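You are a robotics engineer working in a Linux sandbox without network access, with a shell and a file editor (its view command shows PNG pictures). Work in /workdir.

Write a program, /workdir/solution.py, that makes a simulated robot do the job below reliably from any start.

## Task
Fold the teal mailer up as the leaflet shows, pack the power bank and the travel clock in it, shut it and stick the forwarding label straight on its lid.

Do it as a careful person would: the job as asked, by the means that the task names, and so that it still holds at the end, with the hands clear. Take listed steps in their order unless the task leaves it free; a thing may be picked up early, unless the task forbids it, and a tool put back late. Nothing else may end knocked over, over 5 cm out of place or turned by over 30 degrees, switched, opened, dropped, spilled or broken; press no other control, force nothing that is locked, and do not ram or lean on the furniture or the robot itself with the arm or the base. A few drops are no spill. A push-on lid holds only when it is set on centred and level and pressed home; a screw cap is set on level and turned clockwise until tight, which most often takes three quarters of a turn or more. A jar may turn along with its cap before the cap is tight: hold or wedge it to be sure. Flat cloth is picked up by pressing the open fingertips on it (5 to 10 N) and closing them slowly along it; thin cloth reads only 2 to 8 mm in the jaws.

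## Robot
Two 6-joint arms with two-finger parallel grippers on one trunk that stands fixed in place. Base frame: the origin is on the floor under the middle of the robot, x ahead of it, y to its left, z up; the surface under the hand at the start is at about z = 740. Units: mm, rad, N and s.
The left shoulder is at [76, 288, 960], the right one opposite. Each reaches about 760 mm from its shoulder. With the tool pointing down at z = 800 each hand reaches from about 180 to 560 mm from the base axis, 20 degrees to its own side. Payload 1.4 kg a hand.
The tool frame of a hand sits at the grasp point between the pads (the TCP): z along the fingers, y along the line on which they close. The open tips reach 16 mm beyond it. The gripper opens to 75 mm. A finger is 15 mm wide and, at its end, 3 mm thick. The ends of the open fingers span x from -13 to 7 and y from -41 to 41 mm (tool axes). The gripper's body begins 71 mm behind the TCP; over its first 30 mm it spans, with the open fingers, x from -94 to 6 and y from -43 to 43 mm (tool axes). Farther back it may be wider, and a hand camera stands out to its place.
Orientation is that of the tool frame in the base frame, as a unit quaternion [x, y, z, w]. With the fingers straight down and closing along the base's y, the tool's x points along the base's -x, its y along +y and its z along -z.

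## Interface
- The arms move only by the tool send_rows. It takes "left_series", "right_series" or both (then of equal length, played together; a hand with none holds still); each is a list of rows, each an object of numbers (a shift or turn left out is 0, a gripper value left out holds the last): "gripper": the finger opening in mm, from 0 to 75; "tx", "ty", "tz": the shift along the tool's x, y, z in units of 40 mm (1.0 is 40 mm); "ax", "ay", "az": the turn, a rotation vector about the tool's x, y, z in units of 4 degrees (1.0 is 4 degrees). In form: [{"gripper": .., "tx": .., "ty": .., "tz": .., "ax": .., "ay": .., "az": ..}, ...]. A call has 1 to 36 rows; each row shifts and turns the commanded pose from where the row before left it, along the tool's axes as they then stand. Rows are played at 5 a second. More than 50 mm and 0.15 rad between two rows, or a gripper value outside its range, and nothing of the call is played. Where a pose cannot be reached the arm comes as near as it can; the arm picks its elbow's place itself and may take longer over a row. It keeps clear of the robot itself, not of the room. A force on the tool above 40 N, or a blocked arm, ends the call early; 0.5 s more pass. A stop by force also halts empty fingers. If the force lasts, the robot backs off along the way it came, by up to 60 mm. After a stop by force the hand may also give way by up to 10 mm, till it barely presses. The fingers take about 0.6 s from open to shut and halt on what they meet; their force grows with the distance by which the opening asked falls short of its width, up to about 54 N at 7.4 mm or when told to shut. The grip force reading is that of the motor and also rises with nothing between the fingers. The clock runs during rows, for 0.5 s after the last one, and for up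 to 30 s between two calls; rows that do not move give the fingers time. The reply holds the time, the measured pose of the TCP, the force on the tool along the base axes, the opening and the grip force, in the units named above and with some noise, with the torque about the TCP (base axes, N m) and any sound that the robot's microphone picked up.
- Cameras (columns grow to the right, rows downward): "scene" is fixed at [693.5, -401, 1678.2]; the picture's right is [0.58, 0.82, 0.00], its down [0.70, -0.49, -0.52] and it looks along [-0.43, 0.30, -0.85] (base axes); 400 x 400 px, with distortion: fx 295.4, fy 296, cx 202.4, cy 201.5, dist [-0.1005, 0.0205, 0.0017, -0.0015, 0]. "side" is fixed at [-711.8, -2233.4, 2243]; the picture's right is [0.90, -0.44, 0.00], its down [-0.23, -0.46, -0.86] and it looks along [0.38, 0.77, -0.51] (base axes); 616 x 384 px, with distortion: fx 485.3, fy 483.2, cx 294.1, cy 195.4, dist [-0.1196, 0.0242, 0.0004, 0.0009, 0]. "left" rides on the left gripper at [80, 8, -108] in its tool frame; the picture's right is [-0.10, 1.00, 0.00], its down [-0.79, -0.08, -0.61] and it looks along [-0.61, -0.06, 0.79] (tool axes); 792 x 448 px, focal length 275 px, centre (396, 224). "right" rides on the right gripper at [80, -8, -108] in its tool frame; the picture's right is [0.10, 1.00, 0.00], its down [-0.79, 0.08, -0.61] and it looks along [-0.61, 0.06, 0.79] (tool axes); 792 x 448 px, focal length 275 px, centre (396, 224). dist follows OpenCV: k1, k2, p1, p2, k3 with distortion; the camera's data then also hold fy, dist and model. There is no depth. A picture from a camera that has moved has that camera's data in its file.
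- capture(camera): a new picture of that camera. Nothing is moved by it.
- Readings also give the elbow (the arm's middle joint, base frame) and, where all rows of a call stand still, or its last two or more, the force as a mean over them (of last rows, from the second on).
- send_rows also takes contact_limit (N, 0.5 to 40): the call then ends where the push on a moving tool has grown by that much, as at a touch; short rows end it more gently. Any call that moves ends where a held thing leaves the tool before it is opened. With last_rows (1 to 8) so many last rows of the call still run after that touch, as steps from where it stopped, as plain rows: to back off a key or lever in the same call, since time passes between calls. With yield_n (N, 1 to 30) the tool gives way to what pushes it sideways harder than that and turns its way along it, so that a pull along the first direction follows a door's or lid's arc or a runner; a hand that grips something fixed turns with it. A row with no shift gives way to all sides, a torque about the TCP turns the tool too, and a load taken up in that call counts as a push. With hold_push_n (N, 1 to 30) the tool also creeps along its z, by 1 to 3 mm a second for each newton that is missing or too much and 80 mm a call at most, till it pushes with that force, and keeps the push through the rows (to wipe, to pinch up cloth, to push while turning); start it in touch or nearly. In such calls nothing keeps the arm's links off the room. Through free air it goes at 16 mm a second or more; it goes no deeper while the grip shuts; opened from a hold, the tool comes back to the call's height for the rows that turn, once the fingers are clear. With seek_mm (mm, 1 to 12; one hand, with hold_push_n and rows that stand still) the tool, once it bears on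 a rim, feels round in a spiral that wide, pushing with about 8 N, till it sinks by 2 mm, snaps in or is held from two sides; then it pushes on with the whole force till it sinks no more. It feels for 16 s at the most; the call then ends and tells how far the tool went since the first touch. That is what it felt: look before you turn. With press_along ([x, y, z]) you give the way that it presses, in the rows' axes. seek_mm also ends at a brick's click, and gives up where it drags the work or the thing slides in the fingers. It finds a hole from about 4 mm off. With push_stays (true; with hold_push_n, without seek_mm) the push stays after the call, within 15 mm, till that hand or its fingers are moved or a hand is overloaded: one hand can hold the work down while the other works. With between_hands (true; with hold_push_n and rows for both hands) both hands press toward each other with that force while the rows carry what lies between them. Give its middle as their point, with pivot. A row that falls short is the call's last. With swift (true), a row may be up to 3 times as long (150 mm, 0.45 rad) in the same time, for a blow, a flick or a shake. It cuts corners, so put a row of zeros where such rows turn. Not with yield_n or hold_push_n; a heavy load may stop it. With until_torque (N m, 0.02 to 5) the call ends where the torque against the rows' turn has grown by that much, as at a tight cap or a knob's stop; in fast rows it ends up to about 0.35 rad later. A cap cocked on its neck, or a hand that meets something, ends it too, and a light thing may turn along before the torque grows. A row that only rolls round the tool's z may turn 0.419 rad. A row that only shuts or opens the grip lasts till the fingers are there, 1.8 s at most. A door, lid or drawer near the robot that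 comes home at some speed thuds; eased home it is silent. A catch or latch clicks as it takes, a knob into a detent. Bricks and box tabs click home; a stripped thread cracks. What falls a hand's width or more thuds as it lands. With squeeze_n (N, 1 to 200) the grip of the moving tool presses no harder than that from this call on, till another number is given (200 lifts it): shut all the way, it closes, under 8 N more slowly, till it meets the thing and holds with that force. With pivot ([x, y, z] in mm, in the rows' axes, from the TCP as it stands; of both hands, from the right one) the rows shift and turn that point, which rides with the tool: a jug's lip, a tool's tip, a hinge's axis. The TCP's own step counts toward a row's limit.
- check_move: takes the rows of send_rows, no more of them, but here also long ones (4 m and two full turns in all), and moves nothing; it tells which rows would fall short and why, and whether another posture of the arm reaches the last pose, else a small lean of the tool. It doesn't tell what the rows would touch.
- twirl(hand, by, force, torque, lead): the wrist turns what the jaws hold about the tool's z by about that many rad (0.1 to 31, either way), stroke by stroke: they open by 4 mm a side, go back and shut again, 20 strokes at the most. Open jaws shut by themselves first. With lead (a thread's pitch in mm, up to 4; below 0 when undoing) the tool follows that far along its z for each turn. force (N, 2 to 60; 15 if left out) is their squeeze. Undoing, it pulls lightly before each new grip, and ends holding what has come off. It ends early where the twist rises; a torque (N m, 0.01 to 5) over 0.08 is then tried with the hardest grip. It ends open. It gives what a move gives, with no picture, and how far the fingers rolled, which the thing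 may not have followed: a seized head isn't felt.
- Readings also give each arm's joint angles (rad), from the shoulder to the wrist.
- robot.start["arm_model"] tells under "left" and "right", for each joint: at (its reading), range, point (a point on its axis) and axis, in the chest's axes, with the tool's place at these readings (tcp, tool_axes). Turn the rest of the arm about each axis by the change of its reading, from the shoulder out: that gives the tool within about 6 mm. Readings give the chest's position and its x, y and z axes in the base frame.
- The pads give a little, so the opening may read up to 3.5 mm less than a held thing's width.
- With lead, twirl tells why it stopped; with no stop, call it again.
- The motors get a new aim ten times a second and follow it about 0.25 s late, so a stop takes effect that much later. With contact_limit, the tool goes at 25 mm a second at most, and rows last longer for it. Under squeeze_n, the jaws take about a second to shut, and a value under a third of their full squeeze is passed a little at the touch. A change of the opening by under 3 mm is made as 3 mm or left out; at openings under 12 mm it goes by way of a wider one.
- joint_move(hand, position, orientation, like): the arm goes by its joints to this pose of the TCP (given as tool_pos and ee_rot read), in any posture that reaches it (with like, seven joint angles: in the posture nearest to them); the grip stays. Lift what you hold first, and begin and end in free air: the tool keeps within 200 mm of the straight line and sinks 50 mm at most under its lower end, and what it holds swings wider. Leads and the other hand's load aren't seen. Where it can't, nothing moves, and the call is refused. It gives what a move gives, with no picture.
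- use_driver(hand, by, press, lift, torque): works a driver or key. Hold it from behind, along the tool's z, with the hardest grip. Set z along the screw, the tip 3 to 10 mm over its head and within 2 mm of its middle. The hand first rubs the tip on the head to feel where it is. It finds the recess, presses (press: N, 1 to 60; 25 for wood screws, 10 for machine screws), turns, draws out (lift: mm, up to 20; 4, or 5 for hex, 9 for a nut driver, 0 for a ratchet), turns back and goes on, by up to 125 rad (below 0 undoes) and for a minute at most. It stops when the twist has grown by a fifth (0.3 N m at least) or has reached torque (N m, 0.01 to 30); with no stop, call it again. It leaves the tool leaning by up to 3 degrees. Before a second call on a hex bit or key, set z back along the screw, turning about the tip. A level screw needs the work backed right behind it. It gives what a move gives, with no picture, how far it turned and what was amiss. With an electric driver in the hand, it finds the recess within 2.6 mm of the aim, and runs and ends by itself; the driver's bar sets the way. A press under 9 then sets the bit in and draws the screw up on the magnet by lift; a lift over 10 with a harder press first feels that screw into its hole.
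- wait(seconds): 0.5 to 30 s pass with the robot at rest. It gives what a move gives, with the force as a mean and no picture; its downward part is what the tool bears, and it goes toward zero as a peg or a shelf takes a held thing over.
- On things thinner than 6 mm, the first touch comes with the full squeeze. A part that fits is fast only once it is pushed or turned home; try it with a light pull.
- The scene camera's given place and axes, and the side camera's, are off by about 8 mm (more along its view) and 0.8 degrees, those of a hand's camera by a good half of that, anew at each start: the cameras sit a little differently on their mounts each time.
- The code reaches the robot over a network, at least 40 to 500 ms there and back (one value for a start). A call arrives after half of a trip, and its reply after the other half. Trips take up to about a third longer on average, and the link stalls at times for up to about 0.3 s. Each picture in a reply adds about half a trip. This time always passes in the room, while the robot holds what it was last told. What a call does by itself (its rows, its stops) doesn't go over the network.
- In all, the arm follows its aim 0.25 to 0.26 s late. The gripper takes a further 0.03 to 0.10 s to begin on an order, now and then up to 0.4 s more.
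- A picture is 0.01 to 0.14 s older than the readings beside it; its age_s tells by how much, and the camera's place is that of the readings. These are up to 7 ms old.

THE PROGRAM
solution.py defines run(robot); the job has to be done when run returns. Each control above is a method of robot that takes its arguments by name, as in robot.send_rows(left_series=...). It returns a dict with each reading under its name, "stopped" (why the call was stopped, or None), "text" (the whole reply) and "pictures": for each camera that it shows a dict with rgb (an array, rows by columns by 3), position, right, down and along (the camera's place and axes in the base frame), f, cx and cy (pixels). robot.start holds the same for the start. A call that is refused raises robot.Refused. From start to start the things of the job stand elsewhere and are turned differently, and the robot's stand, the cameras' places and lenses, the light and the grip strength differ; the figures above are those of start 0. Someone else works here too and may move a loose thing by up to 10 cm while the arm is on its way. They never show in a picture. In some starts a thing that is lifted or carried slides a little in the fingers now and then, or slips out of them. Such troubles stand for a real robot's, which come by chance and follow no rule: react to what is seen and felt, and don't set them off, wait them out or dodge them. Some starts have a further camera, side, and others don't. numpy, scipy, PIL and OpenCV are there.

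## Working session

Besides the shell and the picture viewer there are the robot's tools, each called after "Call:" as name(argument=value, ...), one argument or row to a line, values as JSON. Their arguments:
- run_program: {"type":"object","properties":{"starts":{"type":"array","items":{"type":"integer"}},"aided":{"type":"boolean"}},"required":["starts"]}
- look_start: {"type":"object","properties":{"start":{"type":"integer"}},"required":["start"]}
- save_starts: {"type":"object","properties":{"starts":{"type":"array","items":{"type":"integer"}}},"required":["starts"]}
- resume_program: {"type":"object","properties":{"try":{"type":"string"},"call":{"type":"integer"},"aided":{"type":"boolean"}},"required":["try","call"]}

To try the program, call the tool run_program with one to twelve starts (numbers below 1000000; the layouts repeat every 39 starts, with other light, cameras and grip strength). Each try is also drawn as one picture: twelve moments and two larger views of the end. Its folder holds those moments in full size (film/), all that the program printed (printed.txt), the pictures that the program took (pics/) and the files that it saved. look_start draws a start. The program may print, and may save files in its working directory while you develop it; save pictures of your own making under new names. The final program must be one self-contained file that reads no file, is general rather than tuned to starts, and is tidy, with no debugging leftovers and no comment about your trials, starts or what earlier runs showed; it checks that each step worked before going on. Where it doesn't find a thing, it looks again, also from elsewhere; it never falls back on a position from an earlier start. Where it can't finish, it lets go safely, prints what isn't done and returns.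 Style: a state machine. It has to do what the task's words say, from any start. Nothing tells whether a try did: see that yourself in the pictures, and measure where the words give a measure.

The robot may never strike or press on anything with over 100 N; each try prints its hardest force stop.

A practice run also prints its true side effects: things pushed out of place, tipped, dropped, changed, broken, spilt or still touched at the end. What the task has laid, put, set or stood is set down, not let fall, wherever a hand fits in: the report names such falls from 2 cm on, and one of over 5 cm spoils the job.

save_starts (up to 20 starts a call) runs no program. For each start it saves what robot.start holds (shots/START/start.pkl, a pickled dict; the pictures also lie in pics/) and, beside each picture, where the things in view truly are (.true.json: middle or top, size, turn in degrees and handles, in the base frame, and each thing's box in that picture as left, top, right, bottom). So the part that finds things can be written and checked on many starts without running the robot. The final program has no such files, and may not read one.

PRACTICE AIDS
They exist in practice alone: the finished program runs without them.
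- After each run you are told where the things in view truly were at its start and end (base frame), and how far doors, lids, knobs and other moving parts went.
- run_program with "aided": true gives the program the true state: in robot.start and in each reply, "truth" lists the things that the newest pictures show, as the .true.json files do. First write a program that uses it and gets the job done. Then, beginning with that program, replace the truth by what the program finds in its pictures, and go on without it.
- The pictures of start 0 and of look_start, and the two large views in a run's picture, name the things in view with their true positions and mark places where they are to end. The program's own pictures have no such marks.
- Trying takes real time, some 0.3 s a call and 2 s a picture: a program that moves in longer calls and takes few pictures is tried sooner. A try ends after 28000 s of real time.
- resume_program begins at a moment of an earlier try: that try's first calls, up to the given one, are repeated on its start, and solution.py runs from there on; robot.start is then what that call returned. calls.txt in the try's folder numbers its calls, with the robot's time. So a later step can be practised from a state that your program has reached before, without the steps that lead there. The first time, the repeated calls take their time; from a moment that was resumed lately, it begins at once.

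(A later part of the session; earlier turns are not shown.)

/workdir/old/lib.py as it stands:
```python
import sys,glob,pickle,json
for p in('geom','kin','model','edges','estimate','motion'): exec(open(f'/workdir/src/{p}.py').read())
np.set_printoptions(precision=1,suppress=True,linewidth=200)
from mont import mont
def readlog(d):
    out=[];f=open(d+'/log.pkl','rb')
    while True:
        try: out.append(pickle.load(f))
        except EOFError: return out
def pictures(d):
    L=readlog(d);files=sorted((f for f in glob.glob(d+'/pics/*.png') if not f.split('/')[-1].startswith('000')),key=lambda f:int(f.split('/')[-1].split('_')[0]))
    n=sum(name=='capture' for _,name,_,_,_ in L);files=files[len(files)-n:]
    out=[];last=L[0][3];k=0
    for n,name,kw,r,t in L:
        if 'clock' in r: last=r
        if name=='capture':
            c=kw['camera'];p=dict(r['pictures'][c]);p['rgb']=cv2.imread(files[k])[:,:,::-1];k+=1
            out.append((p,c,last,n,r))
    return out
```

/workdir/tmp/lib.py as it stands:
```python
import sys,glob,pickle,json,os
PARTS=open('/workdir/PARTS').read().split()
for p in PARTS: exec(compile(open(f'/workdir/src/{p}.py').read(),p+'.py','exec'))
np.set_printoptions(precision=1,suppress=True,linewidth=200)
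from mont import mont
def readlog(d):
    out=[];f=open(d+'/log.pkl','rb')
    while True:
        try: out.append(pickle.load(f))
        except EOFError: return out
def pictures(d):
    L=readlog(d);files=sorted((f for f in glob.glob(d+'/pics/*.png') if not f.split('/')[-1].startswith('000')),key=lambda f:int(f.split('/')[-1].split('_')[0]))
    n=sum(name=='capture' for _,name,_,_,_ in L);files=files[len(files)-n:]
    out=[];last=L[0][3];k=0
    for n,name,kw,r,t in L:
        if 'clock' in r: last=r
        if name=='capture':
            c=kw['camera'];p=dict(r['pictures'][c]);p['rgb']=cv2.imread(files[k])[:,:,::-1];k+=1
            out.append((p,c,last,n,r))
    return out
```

```bash
cd /workdir; cat src/plan.py
```

```text
# ---------------------------------------------------------------- choosing strokes, places and routes

class Leg:
    """Part of a stroke: tool poses in the box frame, with the opening, push and mailer's shape at each."""

    def __init__(self, poses, opening, shape, point=TIP_END, touches=(), press=0.0, way=-UP):
        self.poses, self.point = poses, np.reshape(point, (-1, 3))[0]
        count = poses.shape[:-2]
        self.openings, self.shape = np.broadcast_to(opening, count), shape
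        self.touches = np.isin(BLANK.names, touches)
        self.forces = np.broadcast_to(press, count)[..., None] * way
        self.raised = 0.0


class Family:
    """A kind of stroke: a function that gives its cost and named legs, and the values to try for its arguments."""

    def __init__(self, build, **values):
        self.build, self.names = build, list(values)
        self.rows = np.array(list(itertools.product(*values.values())), float)

    def outline(self, shape):
        """The cost of each member, and the first and last poses of its legs."""
        cost, legs = self.build(shape, **{name: self.rows[:, [i]] for i, name in enumerate(self.names)})
        poses = [np.broadcast_to(leg.poses[..., [0, -1], :, :], (len(self.rows), 2, 4, 4)) for leg in legs.values()]
        return np.broadcast_to(cost, (len(self.rows), 1))[:, 0], np.concatenate(poses, 1)


class Stroke:
    """One member of a family, for one hand."""

    def __init__(self, family, row, hand, shape):
        self.family, self.row, self.hand = family, row, hand
        self.values = dict(zip(family.names, family.rows[row, :, None]))
        self.margin, self.balls = 0.0, None
        self.reshape(shape)

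    def reshape(self, shape):
        cost, self.legs = self.family.build(shape, **self.values)
        self.cost = float(np.sum(cost))

    def same(self, other):
        return other is not None and (self.family, self.row, self.hand) == (other.family, other.row, other.hand)

    @property
    def shapes(self):
        return np.concatenate([np.reshape(leg.shape, (-1, BLANK.count)) for leg in self.legs.values()])

    @property
    def score(self):
        return min(self.margin, Planner.AMPLE) - self.cost


def thread(ends, nodes, gaps, length, berth):
    """Corners of the shortest way between two ends, by way of some nodes, that keeps a berth where the ends allow."""
    end_gaps = gaps(ends)

    def clear(points):
        allowed = np.min([gap + 0.2 * length(points, end) for gap, end in zip(end_gaps, ends)], 0)
        return gaps(points) > np.minimum(berth, allowed) - 3
    if clear(np.linspace(*ends, int(length(*ends) / 14) + 3)).all():
        return ends
    nodes = np.r_[ends, nodes[clear(nodes)]]
    costs, checked = length(nodes[:, None], nodes) + 40, set()
    for _ in range(400):
        before = csgraph.dijkstra(csr_matrix(costs), indices=1, return_predecessors=True)[1]
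        if before[0] < 0:
            break
        way = [0]
        while way[-1] != 1:
            way.append(before[way[-1]])
        for a, b in zip(way, way[1:]):
            if (a, b) not in checked and not clear(np.linspace(nodes[a], nodes[b], int(costs[a, b] / 14))).all():
                costs[a, b] = costs[b, a] = 0
                break
            checked.add((a, b))
        else:
            return nodes[way]
    return None


class Planner:
    """Knows what is in the way, and finds strokes, places and routes that keep clear of it."""
    AMPLE, BERTH, APART = 14.0, 28.0, 14.0
    SHIFTS = np.array(list(itertools.product(range(-90, 61, 30), range(-175, 141, 35), range(-36, 37, 12))), float)

    def __init__(self, arms, belief):
        self.arms, self.belief = arms, belief
        self.blocks, self.ignored, self.ground = {}, set(), None
        self.random = np.random.default_rng(0)

    @contextmanager
    def ignoring(self, names):
        before, self.ignored = self.ignored, self.ignored | set(names)
        try:
            yield
        finally:
            self.ignored = before

    def thing_gaps(self, points):
        gaps = self.ground.gaps(points) if self.ground else np.full(points.shape[:-1], np.inf)
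        return np.min([gaps] + [block.gaps(points) for name, block in self.blocks.items() if name not in self.ignored], 0)

    def free_gaps(self, balls, panels):
        """The least gap from an arm's balls to the table, the mailer and other things."""
        gaps = np.min([balls[..., 2] - TABLE_Z, BLANK.gaps(panels, balls).min(-2), self.thing_gaps(balls)], 0)
        return (gaps - Bulk.RADII).min(-1)

    def work_gaps(self, balls, card=np.inf):
        """Like free gaps, ball by ball, for a hand at work: the fingers' places are known best and need least room."""
        near = np.minimum(card, self.thing_gaps(balls) - Bulk.RADII)
        return np.minimum((near + 2) * Bulk.CARE, balls[..., 2] - TABLE_Z - Bulk.RADII + Bulk.AT_WORK)

    @staticmethod
    def body_gap(commanded):
        """The room left before the robot would refuse a command as too near its own stand."""
        return (STAND.gaps(commanded) - Bulk.RADII)[..., :Bulk.LOWER].min(-1) - 12

    def clearance(self, places, shapes):
        """The room that the mailer has at each of some places, in any of some shapes."""
        rim = apply(BLANK.frames(shapes)[..., BLANK.owner[::4], :, :], BLANK.edge[::4]).reshape(-1, 3)
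        boxes = box_at(places)
        points = rim @ np.swapaxes(boxes[..., :3, :3], -1, -2) + boxes[..., None, :3, 3]
        gaps = np.minimum(self.thing_gaps(points), np.maximum(points[..., 0] - 110, 0) + STAND.gaps(points) / 4)
        return np.minimum(gaps.min(-1), self.ground.support(boxes[..., :3, 3]) - 45)

    def rate(self, stroke, box):
        """The least room that a stroke has, to things (mm) or to the joints' limits (degrees)."""
        arm, margins, swept = self.arms[stroke.hand], [], []
        for leg in stroke.legs.values():
            base, forces = frame(None, leg.raised * UP) @ box, rotate(box[:3, :3], leg.forces)
            q, spare = arm.model.solve(base @ leg.poses, exact=False)
            urged = q + arm.model.strain(q, forces, leg.point)
            balls, commanded = (Bulk.centres(links, leg.openings) for links in (arm.model.links(q), arm.chain.forward(urged)))
            card = BLANK.gaps(base @ BLANK.frames(leg.shape), balls) - Bulk.RADII
            card[:, leg.touches, :Bulk.FINGERS] = np.inf
            margins += [spare.min(), arm.model.spare(urged).min() + 4, self.work_gaps(balls, card.min(1)).min(),
                        self.body_gap(commanded).min(), 50 - np.degrees(np.abs(np.diff(q, axis=0)).max(initial=0)),
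                        self.ground.support(balls[forces[:, 2] < -6, :Bulk.FINGERS:Bulk.FINGERS // 2]).min(initial=99)]
            swept.append([balls, commanded])
        stroke.margin, stroke.balls = min(margins), np.concatenate(swept, 1)
        return stroke

    def strokes(self, families, box, shape, hands=HANDS, count=1, limit=80):
        """The best strokes of some families, the best first."""
        promising = []
        for family in families:
            cost, poses = family.outline(shape)
            for hand in hands:
                spare = self.arms[hand].model.solve(box @ poses, exact=False)[1].min(1)
                bound = np.minimum(spare, self.AMPLE) - cost
                promising += [(bound[row], family, row, hand) for row in np.flatnonzero(spare > 0)]
        promising.sort(key=lambda entry: -entry[0])
        found = []
        for bound, family, row, hand in promising[:limit]:
            if len(found) >= count and found[count - 1].score >= bound:
                break
            stroke = self.rate(Stroke(family, row, hand, shape), box)
            if stroke.margin > 0:
                found = sorted(found + [stroke], key=lambda s: -s.score)
        return found[:count]

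    def pair(self, works, holds, box, shape, hand, kept=None):
        """The best stroke for a hand, with a hold for the other if any are named. Gives score, margin, stroke and hold."""
        best = -np.inf, 0, None, None
        workers = self.strokes(works, box, shape, [hand], count=6 if holds else 1)
        if not workers or not holds:
            return (workers[0].score, workers[0].margin, workers[0], None) if workers else best
        panels = box @ BLANK.frames(workers[0].shapes)
        for hold in self.strokes(holds, box, shape, [OTHER[hand]], count=30):
            pressed = hold.balls[:, -1]
            card = (BLANK.gaps(panels, pressed[0]) - Bulk.RADII + 2) * Bulk.CARE
            card[:, hold.legs['press'].touches, :Bulk.FINGERS] = np.inf
            for work in workers:
                margin = min(work.margin, hold.margin, card.min(), self.AMPLE)
                cost = work.cost + hold.cost - 3 * hold.same(kept)
                if margin > 0 and margin - cost > best[0]:
                    margin = min(margin, min(map(np.min, map(Bulk.between, pressed, work.balls))) - self.APART)
                    if margin > 0 and margin - cost > best[0]:
                        best = margin - cost, margin, work, hold
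        return best

    def station(self, works, holds, stations, kept=None):
        """A place for the mailer, at or near one of some stations (hand, x, y, yaw), with a stroke and a hold for it."""
        here, shape, options = self.belief.place, self.belief.shape, []
        for hand, *nominal in stations:
            shifts = np.r_[[[*(here[:2] - nominal[:2]), wrap(here[2] - nominal[2])]], self.SHIFTS]
            costs = np.linalg.norm(shifts / (30, 40, 10), axis=1) + (abs(shifts[0, 2]) / 60 + 1.5) * (np.arange(len(shifts)) > 0)
            roomy = self.clearance(nominal + shifts, shape) > 12
            options += [(cost, hand, place) for cost, place in zip(costs[roomy], (nominal + shifts)[roomy]) if cost < 8]
        best, tried = (-np.inf, 0), 0
        for cost, hand, place in sorted(options, key=lambda option: option[0])[:150]:
            score, margin, work, hold = self.pair(works, holds, box_at(place), shape, hand, kept)
            if work and score - cost > best[0] and self.clearance(place, work.shapes) > 8:
                best = score - cost, margin, place, work, hold
            tried += best[1] > 0
            if best[1] >= 9 - 0.5 * tried and tried > 0:
                break
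        if not tried:
            raise Setback('there is no place with room for the next fold')
        return best[2:]

    def passage(self, goal):
        """Places by way of which the mailer can slide to a goal."""
        start, shape = self.belief.place, self.belief.shape
        short = wrap(goal[2] - start[2])

        def length(a, b):
            return np.linalg.norm((a - b) * (1, 1, 3.5), axis=-1)
        for twist in (short, short - 360 * np.sign(short)):
            ends = np.array([start, (*goal[:2], start[2] + twist)])
            nodes = self.random.uniform((320, -170, ends[:, 2].min() - 10), (490, 170, ends[:, 2].max() + 10), (250, 3))
            corners = thread(ends, nodes, lambda places: self.clearance(places, shape), length, 15)
            if corners is not None:
                return np.concatenate([np.linspace(a, b, int(length(a, b) / 20) + 2)[1:] for a, b in zip(corners, corners[1:])])
        raise Setback('the mailer has no free way')

    def handle(self, families, places, wanted):
        """The hold that takes the mailer farthest along some places, and how many of them; wanted ones come first."""
        box, shape, best = self.belief.box(), self.belief.shape, (-np.inf, None, 0)
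        for hold in self.strokes(families, box, shape, count=60, limit=200):
            model, leg = self.arms[hold.hand].model, hold.legs['press']
            q, spare = model.solve(box_at(places) @ leg.poses[-1], exact=False)
            balls = Bulk.centres(model.links(q), leg.openings[-1])
            margins = np.min([spare, self.work_gaps(balls).min(-1), self.body_gap(balls), np.full(len(q), self.AMPLE)], 0)
            count = np.argmax(np.r_[margins < 2, True])
            if count >= min(3, len(places)):
                score = 2 * count + 30 * (count == len(places)) + min(hold.margin, margins[:count].min()) - hold.cost
                best = max(best, (score + 12 * sum(map(hold.same, wanted)), hold, count), key=lambda entry: entry[0])
        if best[1] is None:
            raise Setback('no hand can shift the mailer')
        return best[1:]

    def route(self, hand, goal, opening, load=None):
        """Joint angles by way of which the hand gets to a frame, clear of everything; load is points of what it holds."""
        arm, others = self.arms[hand], self.arms[OTHER[hand]].balls
        panels = self.belief.box() @ BLANK.frames(self.belief.shape)

        def gaps(q):
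            links = arm.model.links(q)
            balls, commanded = Bulk.centres(links, opening), Bulk.centres(arm.chain.forward(q), opening)
            arms = np.minimum(Bulk.between(balls, others[0]), Bulk.between(commanded, others[1])).min(-1)
            least = [self.free_gaps(balls, panels), arms, self.body_gap(commanded) + 12]
            if load is not None:
                points = apply(links[0][:, None], load)
                least += [BLANK.gaps(panels, points).min((1, 2)), self.thing_gaps(points).min(1), points[..., 2].min(1) - TABLE_Z]
            return np.min(least, 0)

        def length(a, b):
            return np.linalg.norm((a - b) * (400, 400, 330, 230, 180, 110), axis=-1)
        ends = np.array([arm.q, arm.joint_path(goal)])
        backed = [frame(None, up * UP) @ T @ frame(None, -back * UP) for T in (arm.tool, goal)
                  for back, up in ((40, 0), (90, 0), (0, 40), (0, 90), (60, 60), (30, 150))]
        backed, spare = arm.model.solve(np.array(backed), exact=False)
        for spread in (1, 1.6):
            about = ends[0] + self.random.uniform(-0.2, 1.2, (90, 1)) * (ends[1] - ends[0])
            about += spread * self.random.normal((0, -0.25, 0, -0.1, 0, 0), (0.3, 0.3, 0.25, 0.4, 0.3, 0.4), (90, 6))
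            nodes = np.r_[backed[spare > 0], np.clip(about, *(arm.chain.limits + (0.15, -0.15)).T)]
            corners = thread(ends, nodes, gaps, length, self.BERTH / spread)
            if corners is not None:
                return self.paced(corners, length)
        raise Setback(f'the {hand} hand has no free way')

    @staticmethod
    def paced(corners, length):
        """Rows along straight lines of joint angles, slow at the corners."""
        rows = []
        for a, b in zip(corners, corners[1:]):
            t = np.linspace(0, 1, int(length(a, b) / 32) + 3)[1:, None]
            rows.append(a + (b - a) * (t - 0.7 * np.sin(2 * np.pi * t) / (2 * np.pi)))
        return np.concatenate(rows)

    def views(self, hand, target, steepness=(30, 85), distance=(160, 290), count=24):
        """Some tool frames from which a hand's camera has a target in its clear half, each with its planned shot."""
        arm, other, draw = self.arms[hand], self.arms[OTHER[hand]].balls[0], self.random.uniform
        ahead = rotate(rot_z(draw(0, 360, 700)) @ rot_y(draw(*steepness, 700)), X)
        axes = pointing(ahead, self.random.normal(size=(700, 3))) @ rot_x(draw(-24, -8, 700)) @ rot_y(draw(-25, 25, 700))
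        tools = frame(axes, target - draw(*distance, (700, 1)) * ahead) @ inverse(arm.model.mount)
        q, spare = arm.model.solve(tools, exact=False)
        tools, q = tools[spare > 8][:5 * count], q[spare > 8][:5 * count]
        balls = Bulk.centres(arm.model.links(q), WIDE)
        gaps = [self.free_gaps(balls, self.belief.box() @ BLANK.frames(self.belief.shape)),
                Bulk.between(balls, other).min(-1) - 15, self.body_gap(balls)]
        return [(tools[i], Shot(arm, q[i], [balls[i], other])) for i in np.flatnonzero(np.min(gaps, 0) > 25)[:count]]
```

```bash
cd /workdir; cat src/strokes.py
```

```text
# ---------------------------------------------------------------- strokes
#
# Most strokes are laid out in a crease's frame: x out along the unfolded panel, y along the crease, z the way
# it folds. The fingers close across the crease. 'side' is the end of the crease that the camera faces, 'lean'
# tilts the hand toward its camera, 'roll' tilts it the way the panel folds.

LENGTH = {'outer': WALL, 'front': FRONT_END - FLOOR_Y, 'front_ear': 50.6, 'back_ear': 50.6, 'wing': 53.0, 'inner': INNER_END - INNER_X, 'tuck': TUCK_END - TUCK_Y}


def side_panels(end):
    return [name + end for name in ('outer', 'top', 'inner', 'front_ear', 'back_ear')]


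def across(side, lean, roll):
    return rot_y(-roll) @ pointing(-UP, vectors(0, side, 0)) @ rot_y(-lean)


def fingertip(lean, offset=0.0):
    """The tool point that touches first when the hand leans; offset picks a finger."""
    return vectors(np.clip(0.4 * lean, -4, 4), offset, 16)


def pinch_stroke(name, push=14, length=None, gap=6, inward=0.2):
    """One fingertip pins the card behind a crease, the other catches the flap's edge, and the hand rolls it up."""
    length = length or LENGTH[name.rstrip('RL')]
    inside = WIDE - length - gap

    def build(shape, side, lean, roll, along):
        crease, start = BLANK.crease(name, shape), shape[BLANK.index[name]]
        touches = (name, BLANK.names[BLANK.parent[BLANK.index[name]]])

        def leg(rolls, heights, opening, angles, press=0.0, inward=0.0):
            point = fingertip(lean, -side * opening / 2)
            poses = crease @ placed(across(side, lean, rolls), vectors(-inside, along, heights), point)
            return Leg(poses, opening, BLANK.changed(shape, **{name: angles}), fingertip(lean, -side * 28), touches,
                       push * press, -UP - inward * crease[:3, 0])
        steps = np.array([0.5, 1, 1, 0.7, 0.4])
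        return 0.05 * np.abs(lean - 10) + 0.25 * (55 - roll), {
            'near': leg(-2.4, np.array([55, 9]), WIDE, start),
            'press': leg(-2.4, np.array([5, 1, -2, -2, 0, 0, 0]), WIDE, start, np.array([0, 0, 0, 0, 0.3, 0.65, 1])),
            'shut': leg(-2.4, np.array([0]), length + inside, start, 1, inward),
            'roll': leg(roll * steps, 0, length + inside - 2, 45 * steps, 1, inward),
            'open': leg(0.4 * roll, np.array([0]), WIDE, 20, 0.7),
            'leave': leg(roll * np.array([0.4, 0.2]), np.array([25, 60]), WIDE, 20)}
    return build


def hold_stroke(panels, at):
    """Both open fingertips press flat panels to the table."""
    def build(shape, x, y, facing, lean, opening=50.0):
        R = rot_z(facing) @ across(1, lean, 0)
        shape = BLANK.changed(shape, **dict.fromkeys(panels, 0.0))

        def leg(heights, press):
            poses = placed(R, vectors(at[0] + x, at[1] + y, heights), fingertip(lean))
            return Leg(poses, opening, shape, fingertip(lean), panels, press)
        return 0.04 * np.abs(lean - 10), {
            'near': leg(np.array([50, 12]), 0), 'press': leg(np.array([4, 0, 0, 0]), np.array([0, 4, 8, 10]))}
    return build


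def held(name, lean, side, along, depth, angles):
    """The tool's frame, in a crease's frame, with a flap between its fingers."""
    reach = LENGTH[name.rstrip('RL')] - depth
    return placed(across(side, lean, angles - 90), vectors(reach * cos(angles), along, reach * sin(angles)), fingertip(lean))


def bite_legs(name, shape, side, lean, along, slope, aloft=False):
    """The fingers come down a slope, one under a raised flap and one over it, and shut. Also gives their depth."""
    length, crease, start = LENGTH[name.rstrip('RL')], BLANK.crease(name, shape), shape[BLANK.index[name]]
    R, point = across(side, lean, slope - 90), fingertip(lean)
    depth = 22.0 if aloft else np.minimum(24, (length * sin(start) - 4.0) / sin(slope))
    opening = 54.0 if aloft else 36.0
    aside = opening / 2 - (27 if name == 'tuck' else 6 if aloft else np.clip((start - 10) / 4, 2, 16))
    u = length * cos(start) - depth * cos(slope) - aside * sin(slope)
    z = length * sin(start) - depth * sin(slope) + aside * cos(slope)
    way = np.array([60, 34])
    outside = (u + way * cos(slope), z + way * sin(slope)) if start > 30 or aloft else (u + 26, z + np.array([40, 0]))
    return depth, {
        'near': Leg(crease @ placed(R, vectors(outside[0], along, outside[1]), point), opening, shape),
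        'in': Leg(crease @ placed(R, vectors(u, along, z), point), opening, shape, touches=(name,)),
        'shut': Leg(crease @ held(name, lean, side, along, depth, slope), 0.0, shape, touches=(name,))}


def wall_stroke(ear, end=156, rest=92, aloft=False, push=16):
    """A hand takes an ear by its faces, and by it folds the ear's wall right over and back upright."""
    wall = ear.split('_')[0]

    def build(shape, side, lean, along, slope, middle, last):
        depth, legs = bite_legs(ear, shape, side, lean, along, slope, aloft)

        def leg(angles, opening=0.0, back=0.0, press=0.0):
            bends = middle + np.where(angles < 90, slope - middle, 1.1 * (middle - last)) * cos(angles)
            poses = BLANK.crease(ear, BLANK.changed(shape, **{wall: angles})) @ held(ear, lean, side, along, depth, bends)
            return Leg(poses @ frame(None, -np.reshape(back, (-1, 1)) * UP), opening,
                       BLANK.changed(shape, **{wall: angles, ear: bends}), touches=(ear,), press=press)
        legs.update(over=leg(np.linspace(14, end, 10), press=np.linspace(1, 4, 10)),
                    iron=leg(np.full(3, end), press=push * np.array([0.5, 0.8, 1])),
                    back=leg(np.linspace(end - 16, rest, 4), press=np.linspace(5, 1, 4)),
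                    leave=leg(np.array([rest, rest]), 36.0, [15, 50]))
        return 0.08 * np.abs(slope - 35) + 0.05 * np.abs(last), legs
    return build


def flap_stroke(name, end=154, push=16):
    """A hand takes a raised flap by its faces, folds it right over and brings it back upright."""
    def build(shape, side, lean, along, slope):
        depth, legs = bite_legs(name, shape, side, lean, along, slope)

        def leg(angles, opening=0.0, back=0.0, press=0.0):
            poses = BLANK.crease(name, shape) @ held(name, lean, side, along, depth, angles)
            return Leg(poses @ frame(None, -np.reshape(back, (-1, 1)) * UP), opening,
                       BLANK.changed(shape, **{name: angles}), touches=(name,), press=press)
        legs.update(over=leg(np.linspace(70, end, 6), press=np.linspace(1, 4, 6)),
                    iron=leg(np.full(3, end), press=push * np.array([0.5, 0.8, 1])),
                    back=leg(np.linspace(end - 16, 92, 4), press=np.linspace(5, 1, 4)),
                    leave=leg(np.array([90, 90]), 36.0, [15, 50]))
        return 0.08 * np.abs(slope - 35) + 0.05 * np.abs(lean), legs
    return build


def clamp_stroke(name, push=7.0):
    """A hand takes a standing panel, or a rolled side, by its faces."""
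    rolled = name.startswith('outer')
    layers, touches = (3.4, side_panels(name[-1])) if rolled else (0.0, (name,))

    def build(shape, side, lean, along):
        grip = BLANK.crease(name, shape) @ frame(None, (-layers, 0, 0)) @ held(name, lean, side, along, 24, shape[BLANK.index[name]])

        def leg(back, opening, press=0.0):
            return Leg(grip @ frame(None, -np.reshape(back, (-1, 1)) * UP), opening, shape, touches=touches, press=press)
        return 0.05 * np.abs(lean - 10), {
            'near': leg([70, 42], 30.0), 'in': leg([0], 30.0), 'press': leg([0], 0.0, push)}
    return build


def poke_stroke(name, radius, push, end=158, sink=0.0, rest=78):
    """The shut fingertips push a flap right over, and let it come back."""
    point = np.array([0, 0, 12.0])

    def build(shape, up, along, lean, twist, first, last):
        crease, start = BLANK.crease(name, shape), shape[BLANK.index[name]]

        def leg(angles, gap, press=0.0, back=0.0):
            slopes = first + (last - first) * np.clip(angles / 130, 0, 1)
            R = across(up, lean, slopes - 90) @ rot_z(twist)
            place = vectors(radius * cos(angles) + gap * sin(angles), along, radius * sin(angles) - gap * cos(angles))
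            way = rotate(crease[:3, :3], vectors(-sin(angles), 0, cos(angles))) - sink * np.clip(angles / 45 - 1.5, 0, 1)[:, None] * UP
            poses = crease @ placed(R, place, point) @ frame(None, -np.reshape(back, (-1, 1)) * UP)
            return Leg(poses, 0.0, BLANK.changed(shape, **{name: angles}), point, (name,), press, way)
        over, back = np.linspace(start, end, 9), np.linspace(end - 18, rest, 4)
        return 0.05 * np.abs(first + 35) + 0.04 * np.abs(last - 45) + 0.06 * np.abs(lean - 35), {
            'near': leg(np.array([start, start]), np.array([20, 14]), back=[45, 0]),
            'over': leg(over, 6, push * np.clip((over - start) / 25, 0, 1)),
            'back': leg(back, 6, push * (back - rest) / 70),
            'leave': leg(np.array([rest, rest]), 14, back=[5, 55])}
    return build


def roll_stroke(end, moment=160.0):
    """One fingertip rolls a side up and over; the other finger backs the outer wall, and the two shut on it."""
    panels = [name + end for name in ('outer', 'top', 'inner')]

    def build(shape, side, lean, along, first):
        crease = BLANK.crease(panels[0], shape)

        def leg(outer, top, inner, radius, slopes, load=0.0, drag=0.0, back=0.0, opening=None):
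            outer, top, inner, radius, slopes = (np.asarray(v, float) for v in (outer, top, inner, radius, slopes))
            shapes, flap = BLANK.changed(shape, **dict(zip(panels, (outer, top, inner)))), outer + top + inner
            u = WALL * cos(outer) + 7 * cos(outer + top) + radius * cos(flap) + 3 * sin(flap)
            z = WALL * sin(outer) + 7 * sin(outer + top) + radius * sin(flap) - 3 * cos(flap)
            if opening is None:
                opening = np.where(flap > 140, (6 - u) / sin(slopes), np.clip(z - 25, 4, 50))
            point = fingertip(lean, -side * opening / 2)
            poses = crease @ placed(across(side, lean, slopes - 90), vectors(u, along, z), point)
            lever = np.where(top > 25, radius + 7 * (inner < 20), np.hypot(u, z))
            way = vectors(-sin(flap) * (flap < 180), 0, cos(flap)) + drag * vectors(cos(flap), 0, sin(flap))
            return Leg(poses @ frame(None, -np.reshape(back, (-1, 1)) * UP), opening, shapes, fingertip(lean), panels,
                       load * moment / lever, rotate(crease[:3, :3], way))
        rise = np.array([12, 24, 38, 52, 66, 80, 90, 90])
        return 0.06 * np.abs(lean - 20) + 0.2 * np.abs(first - 35), {
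            'near': leg([5, 5], 0, 0, 44, first, back=[70, 30]),
            'up': leg(rise, [0, 0, 2, 4, 6, 7, 8, 30], [0, 0, 2, 4, 6, 6, 6, 8], [44, 44, 44, 42, 40, 38, 36, 34],
                      first + (58 - first) * np.clip(rise / 45 - 1, 0, 1), load=1),
            'over': leg(90, [50, 70, 88, 90], [10, 12, 16, 32], 33, [58, 62, 68, 74], load=1),
            'down': leg(90, 90, [48, 62, 74], [36, 40, 44], [82, 90, 90], load=1, drag=1),
            'shut': leg(90, 90, [88], 48, 90),
            'leave': leg([90, 90], 90, 88, 48, 90, back=[0, 75], opening=30.0)}
    return build


def ear_clamp(ear, push=7.0, upright=88.0):
    """A hand takes a folded ear from above, and by it holds the ear's wall upright."""
    wall = ear.split('_')[0]
    up = 1 if ear in ('back_earR', 'front_earL') else -1

    def build(shape, lean, depth):
        def leg(shape, back, opening, press=0.0):
            grip = held(ear, lean - 90, -up, up * (FLOOR_Y + 27), depth, shape[BLANK.index[ear]])
            poses = BLANK.crease(ear, shape) @ grip @ frame(None, -np.reshape(back, (-1, 1)) * UP)
            return Leg(poses, opening, shape, touches=('front_ear' + ear[-1], 'back_ear' + ear[-1]), press=press)
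        return 0.05 * np.abs(lean - 25), {
            'near': leg(shape, [85, 50], 36.0), 'in': leg(shape, [0], 36.0),
            'press': leg(BLANK.changed(shape, **{wall: upright, ear: 90.0}), [0], 0.0, push)}
    return build


def nudge_stroke(end, radius=125.0, upright=95.0):
    """The shut fingertips push the back wall upright, from behind a wing."""
    point, s = np.array([0, 0, 12.0]), 1 if end == 'R' else -1

    def build(shape, lean, slope, twist):
        crease, start = BLANK.crease('back', shape), shape[BLANK.index['back']]

        def leg(angles, gap, back=0.0):
            angles = np.asarray(angles, float)
            place = vectors(radius * cos(angles) + gap * sin(angles), -s * 108, radius * sin(angles) - gap * cos(angles))
            poses = crease @ placed(across(-s, lean, slope - 90) @ rot_z(twist), place, point)
            return Leg(poses @ frame(None, -np.reshape(back, (-1, 1)) * UP), 0.0, BLANK.changed(shape, back=angles),
                       point, ('wing' + end,))
        return 0.05 * np.abs(slope - 50), {
            'near': leg([start, start], 20, [50, 0]), 'push': leg(np.linspace(start, upright, 4), 6),
            'leave': leg([84, 84], 20, [0, 50])}
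    return build


def seat_stroke(end, push=20.0):
    """The fingertips press across a rolled side's ridge, so that its tabs go home."""
    def build(shape, facing, tilt, along):
        R = rot_x(tilt) @ rot_z(facing) @ across(1, 0, 0)

        def leg(heights, press=0.0):
            poses = placed(R, vectors(SIGN[end] * (FLOOR_X - 5), along, heights), TIP_END)
            return Leg(poses, 0.0, shape, TIP_END, side_panels(end), press)
        return 0.05 * np.abs(tilt) + 0.05 * np.abs(along), {
            'near': leg(np.array([115, 74])), 'press': leg(np.array([63, 63, 63, 63]), push * np.array([0, 0.3, 0.7, 1]))}
    return build


def thing_stroke(pose, half, slack=20.0):
    """A hand takes a flat thing across its width, or sets it down; the pose is that of its underside."""
    def build(shape, facing, lean, tilt, skew, along):
        R = rot_z(skew) @ rot_y(tilt) @ across(facing, lean, 0)
        opening = np.minimum(2 * half[0] + slack + 0.8 * np.abs(skew), WIDE)
        grip = pose @ placed(R, vectors(0, along - 4 * facing * sin(lean), 3 + (half[0] + 6) * np.abs(sin(tilt))), fingertip(lean))

        def leg(heights, opening):
            return Leg(frame(None, np.reshape(heights, (-1, 1)) * UP) @ grip, opening, shape, fingertip(lean))
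        return 0.05 * np.abs(lean - 25) + 0.6 * np.abs(tilt) + 0.3 * np.abs(skew) + 0.1 * np.abs(along), {
            'near': leg([85, 30], opening), 'in': leg([0], opening)}
    return build


def tuck_stroke(end=105.0):
    """A hand takes the tuck flap by its faces and folds it forward while the lid leans back."""
    def build(shape, side, lean, along, slope, back):
        depth, legs = bite_legs('tuck', shape, side, lean, along, slope, aloft=True)

        def leg(lids, tucks, opening=0.0, away=0.0, press=0.0):
            both = BLANK.changed(shape, lid=lids, tuck=tucks)
            poses = BLANK.crease('tuck', both) @ held('tuck', lean, side, along, depth, tucks)
            return Leg(poses @ frame(None, -np.reshape(away, (-1, 1)) * UP), opening, both, touches=('tuck',), press=press)
        t = np.linspace(0.25, 1, 4)
        legs.update(over=leg(-back * t, slope + (end - slope) * t, press=5),
                    back=leg(-back * (1 - t), end * (1 - 0.45 * t), press=4 * (1 - t)),
                    leave=leg(0 * back, np.full(2, 0.55 * end), 36.0, [15, 50]))
        return 0.05 * np.abs(lean) + 0.2 * back, legs
    return build


def curl_stroke(name, radius, push, rest=90):
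    """One fingertip rolls a flap over; the other gets behind the panel that bears it, and the two shut on both."""
    touches = (name, 'lid', 'tuck')

    def build(shape, side, lean, along, first, last):
        crease, start = BLANK.crease(name, shape), shape[BLANK.index[name]]

        def leg(angles, gap, press=0.0, back=0.0):
            angles = np.asarray(angles, float)
            slopes = first + (last - first) * np.clip(angles / 130, 0, 1)
            reach = np.interp(angles, [20, 80], [radius + 8, radius])
            u, z = reach * cos(angles) + gap * sin(angles), reach * sin(angles) - gap * cos(angles)
            opening = np.interp(angles, [95, 140, 180], [radius + 22, radius * sin(140) + 6, 0]) + 4 * (angles > 165)
            poses = crease @ placed(across(side, lean, slopes - 90), vectors(u, along, z), fingertip(lean, -side * opening / 2))
            way = rotate(crease[:3, :3], vectors(-sin(angles), 0, cos(angles) * (angles < 90)))
            return Leg(poses @ frame(None, -np.reshape(back, (-1, 1)) * UP), opening, BLANK.changed(shape, **{name: angles}),
                       fingertip(lean), touches, press, way)
        over, back = np.linspace(start, 145, 8), np.linspace(150, rest, 4)
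        return 0.05 * np.abs(first + 20) + 0.2 * np.abs(last) + 0.04 * np.abs(np.abs(lean) - 30), {
            'near': leg([start, start], np.array([20, 14]), back=[45, 0]),
            'over': leg(over, 3, push * np.clip((over - start) / 25, 0, 1)),
            'shut': leg([160, 172], 2),
            'back': leg(back, 3, push * (back - rest) / 70),
            'leave': leg([rest, rest], 14, back=[5, 55])}
    return build


def close_stroke(bend=111.0, radius=39.0, behind=50.0):
    """One finger bends the tuck in and the other lowers the lid, till the tuck is behind the front wall; then it presses."""
    chord = radius * cos(bend) + CARD / 2 * sin(bend) + behind, radius * sin(bend) + CARD / 2 * (1 - cos(bend))
    span, pitch = np.hypot(*chord), np.degrees(np.arctan2(*chord))

    def build(shape, side, lean, along):
        def leg(lids, tucks, pitches, opening, place, finger, inward=0.0, down=0.0, back=0.0):
            lids, tucks = np.broadcast_arrays(np.asarray(lids, float), np.asarray(tucks, float))
            both, opening = BLANK.changed(shape, lid=lids, tuck=tucks), np.asarray(opening, float)
            R, crease = across(side, lean, -90 - np.asarray(pitches)), BLANK.crease('tuck', both)
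            poses = crease @ placed(R, vectors(place[0], along, place[1]), fingertip(lean, finger * side * opening / 2))
            way = rotate(crease[..., :3, :3], vectors(-np.asarray(inward), 0, down))
            return Leg(poses @ frame(None, -np.reshape(back, (-1, 1)) * UP), opening, both, fingertip(lean), ('lid', 'tuck'), 1.0, way)

        def on_tuck(lids, tucks, gap=CARD / 2, **rest):
            tucks = np.asarray(tucks, float)
            place = radius * cos(tucks) + gap * sin(tucks), radius * sin(tucks) - gap * cos(tucks)
            opening = span + 0.45 * (bend - np.maximum(tucks, 92))
            return leg(lids, tucks, np.interp(tucks, [45, 100], [0, pitch]), opening, place, -1, **rest)

        def on_lid(lids, pitches, opening, **rest):
            return leg(lids, 90.0, pitches, opening, (-behind, -CARD / 2), 1, **rest)
        lid, tuck = shape[BLANK.index['lid']], shape[BLANK.index['tuck']]
        return 0.05 * np.abs(lean) + 0.05 * np.abs(along), {
            'near': on_tuck(lid, [tuck, tuck], np.array([14, 10]), back=[50, 0]),
            'over': on_tuck(lid + np.linspace(0, 12, 5), np.linspace(tuck, 96, 5), inward=[0, 1.5, 3.5, 5, 5], down=[0, 0.5, 0.5, 0, -0.5]),
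            'shut': on_tuck(lid + 14, [(96 + bend) / 2, bend], inward=4.5),
            'swing': on_tuck(np.linspace(lid + 14, 50, 4)[1:], np.full(3, bend), inward=[4, 3.5, 3], down=1.2),
            'lower': on_tuck([56, 63, 69], np.full(3, bend), inward=3, down=1.2),
            'press': on_lid([71, 74, 82, 92, 92], [58, 72, 80, 80, 80], [span, span + 6, 72, 72, 72], inward=[1.5, 0, 0, 0, 0], down=[3, 3.5, 4, 5, 8]),
            'leave': on_lid([90, 90], 80, 72, back=[12, 70])}
    return build


LABEL = np.array([35.0, 50.0])
CORNER, OVERHANG = (15.0, 44.0), 24.0
LID_TOP = WALL + CARD / 2


def label_grip(side, lean, slope, place):
    return placed(across(side, lean, slope - 90), place, fingertip(lean))


def peel_stroke(edge):
    """A hand takes the label by an overhanging corner and peels it off; edge is that edge's frame, x pointing off it."""
    def build(shape, side, lean, slope):
        def leg(slopes, out, up, opening, pull=0.0):
            poses = edge @ label_grip(side, lean, slopes, vectors(out, -side * CORNER[1], up))
            return Leg(poses, opening, shape, fingertip(lean), press=pull, way=edge[:3, :3] @ vectors(cos(70), 0, sin(70)))
        way, slopes = np.array([70, 32]), np.maximum(slope, [40, 55, 55])
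        strip = OVERHANG - CORNER[0]
        return 0.3 * (slope - 20) + 0.1 * np.abs(lean), {
            'near': leg(slope, way * cos(slope) - CORNER[0], way * sin(slope), 44.0),
            'in': leg(slope, np.array([-CORNER[0]]), 0, 44.0),
            'peel': leg(slopes, strip * cos(slopes) - OVERHANG, strip * sin(slopes), 0.0, np.array([3, 5, 6])),
            'lift': leg(55, np.array([-14, -10, -4, 5]), np.array([25, 50, 80, 115]), 0.0, np.array([5, 4, 2, 0]))}
    return build


def lay_stroke(x):
    """A hand lays the label on the lid, far edge first, and draws its finger out from under it."""
    free = 2 * LABEL[0] - CORNER[0]

    def build(shape, facing, side, lean, slope):
        far = frame(rot_z(facing), (x, 2, LID_TOP)) @ frame(None, (-LABEL[0], 0, 0))

        def leg(out, up, opening):
            poses = far @ label_grip(side, lean, slope, vectors(out, -side * CORNER[1], up))
            return Leg(poses, opening, shape, fingertip(lean), ('lid', 'tuck', 'back', 'front', 'topR', 'topL', 'outerR', 'outerL', 'innerR', 'innerL', 'wingR', 'wingL'))
        down = slope * np.array([1, 0.7, 0.4, 0])
        return 0.3 * (slope - 20), {
            'near': leg(free * cos(slope), free * sin(slope) + np.array([45, 14]), 0.0),
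            'down': leg(free * cos(down), np.maximum(free * sin(down), 4), 0.0),
            'out': leg(free + np.array([2, 20, 45, 60]), np.array([7, 7, 12, 45]), 10.0)}
    return build


def dab_stroke(place, push=8.0, opening=0.0):
    """The fingertips press on a place of the shut lid."""
    def build(shape, facing, lean):
        def leg(heights, press=0.0):
            poses = placed(rot_z(facing) @ across(1, lean, 0), vectors(place[0], place[1], LID_TOP + heights), fingertip(lean))
            return Leg(poses, opening, shape, fingertip(lean), ('lid', 'tuck', 'wingR', 'wingL'), press)
        return 0.05 * np.abs(lean - 10), {
            'near': leg(np.array([50, 12])), 'press': leg(np.array([4, 0, 0, 0]), push * np.array([0, 0.4, 0.8, 1]))}
    return build
```

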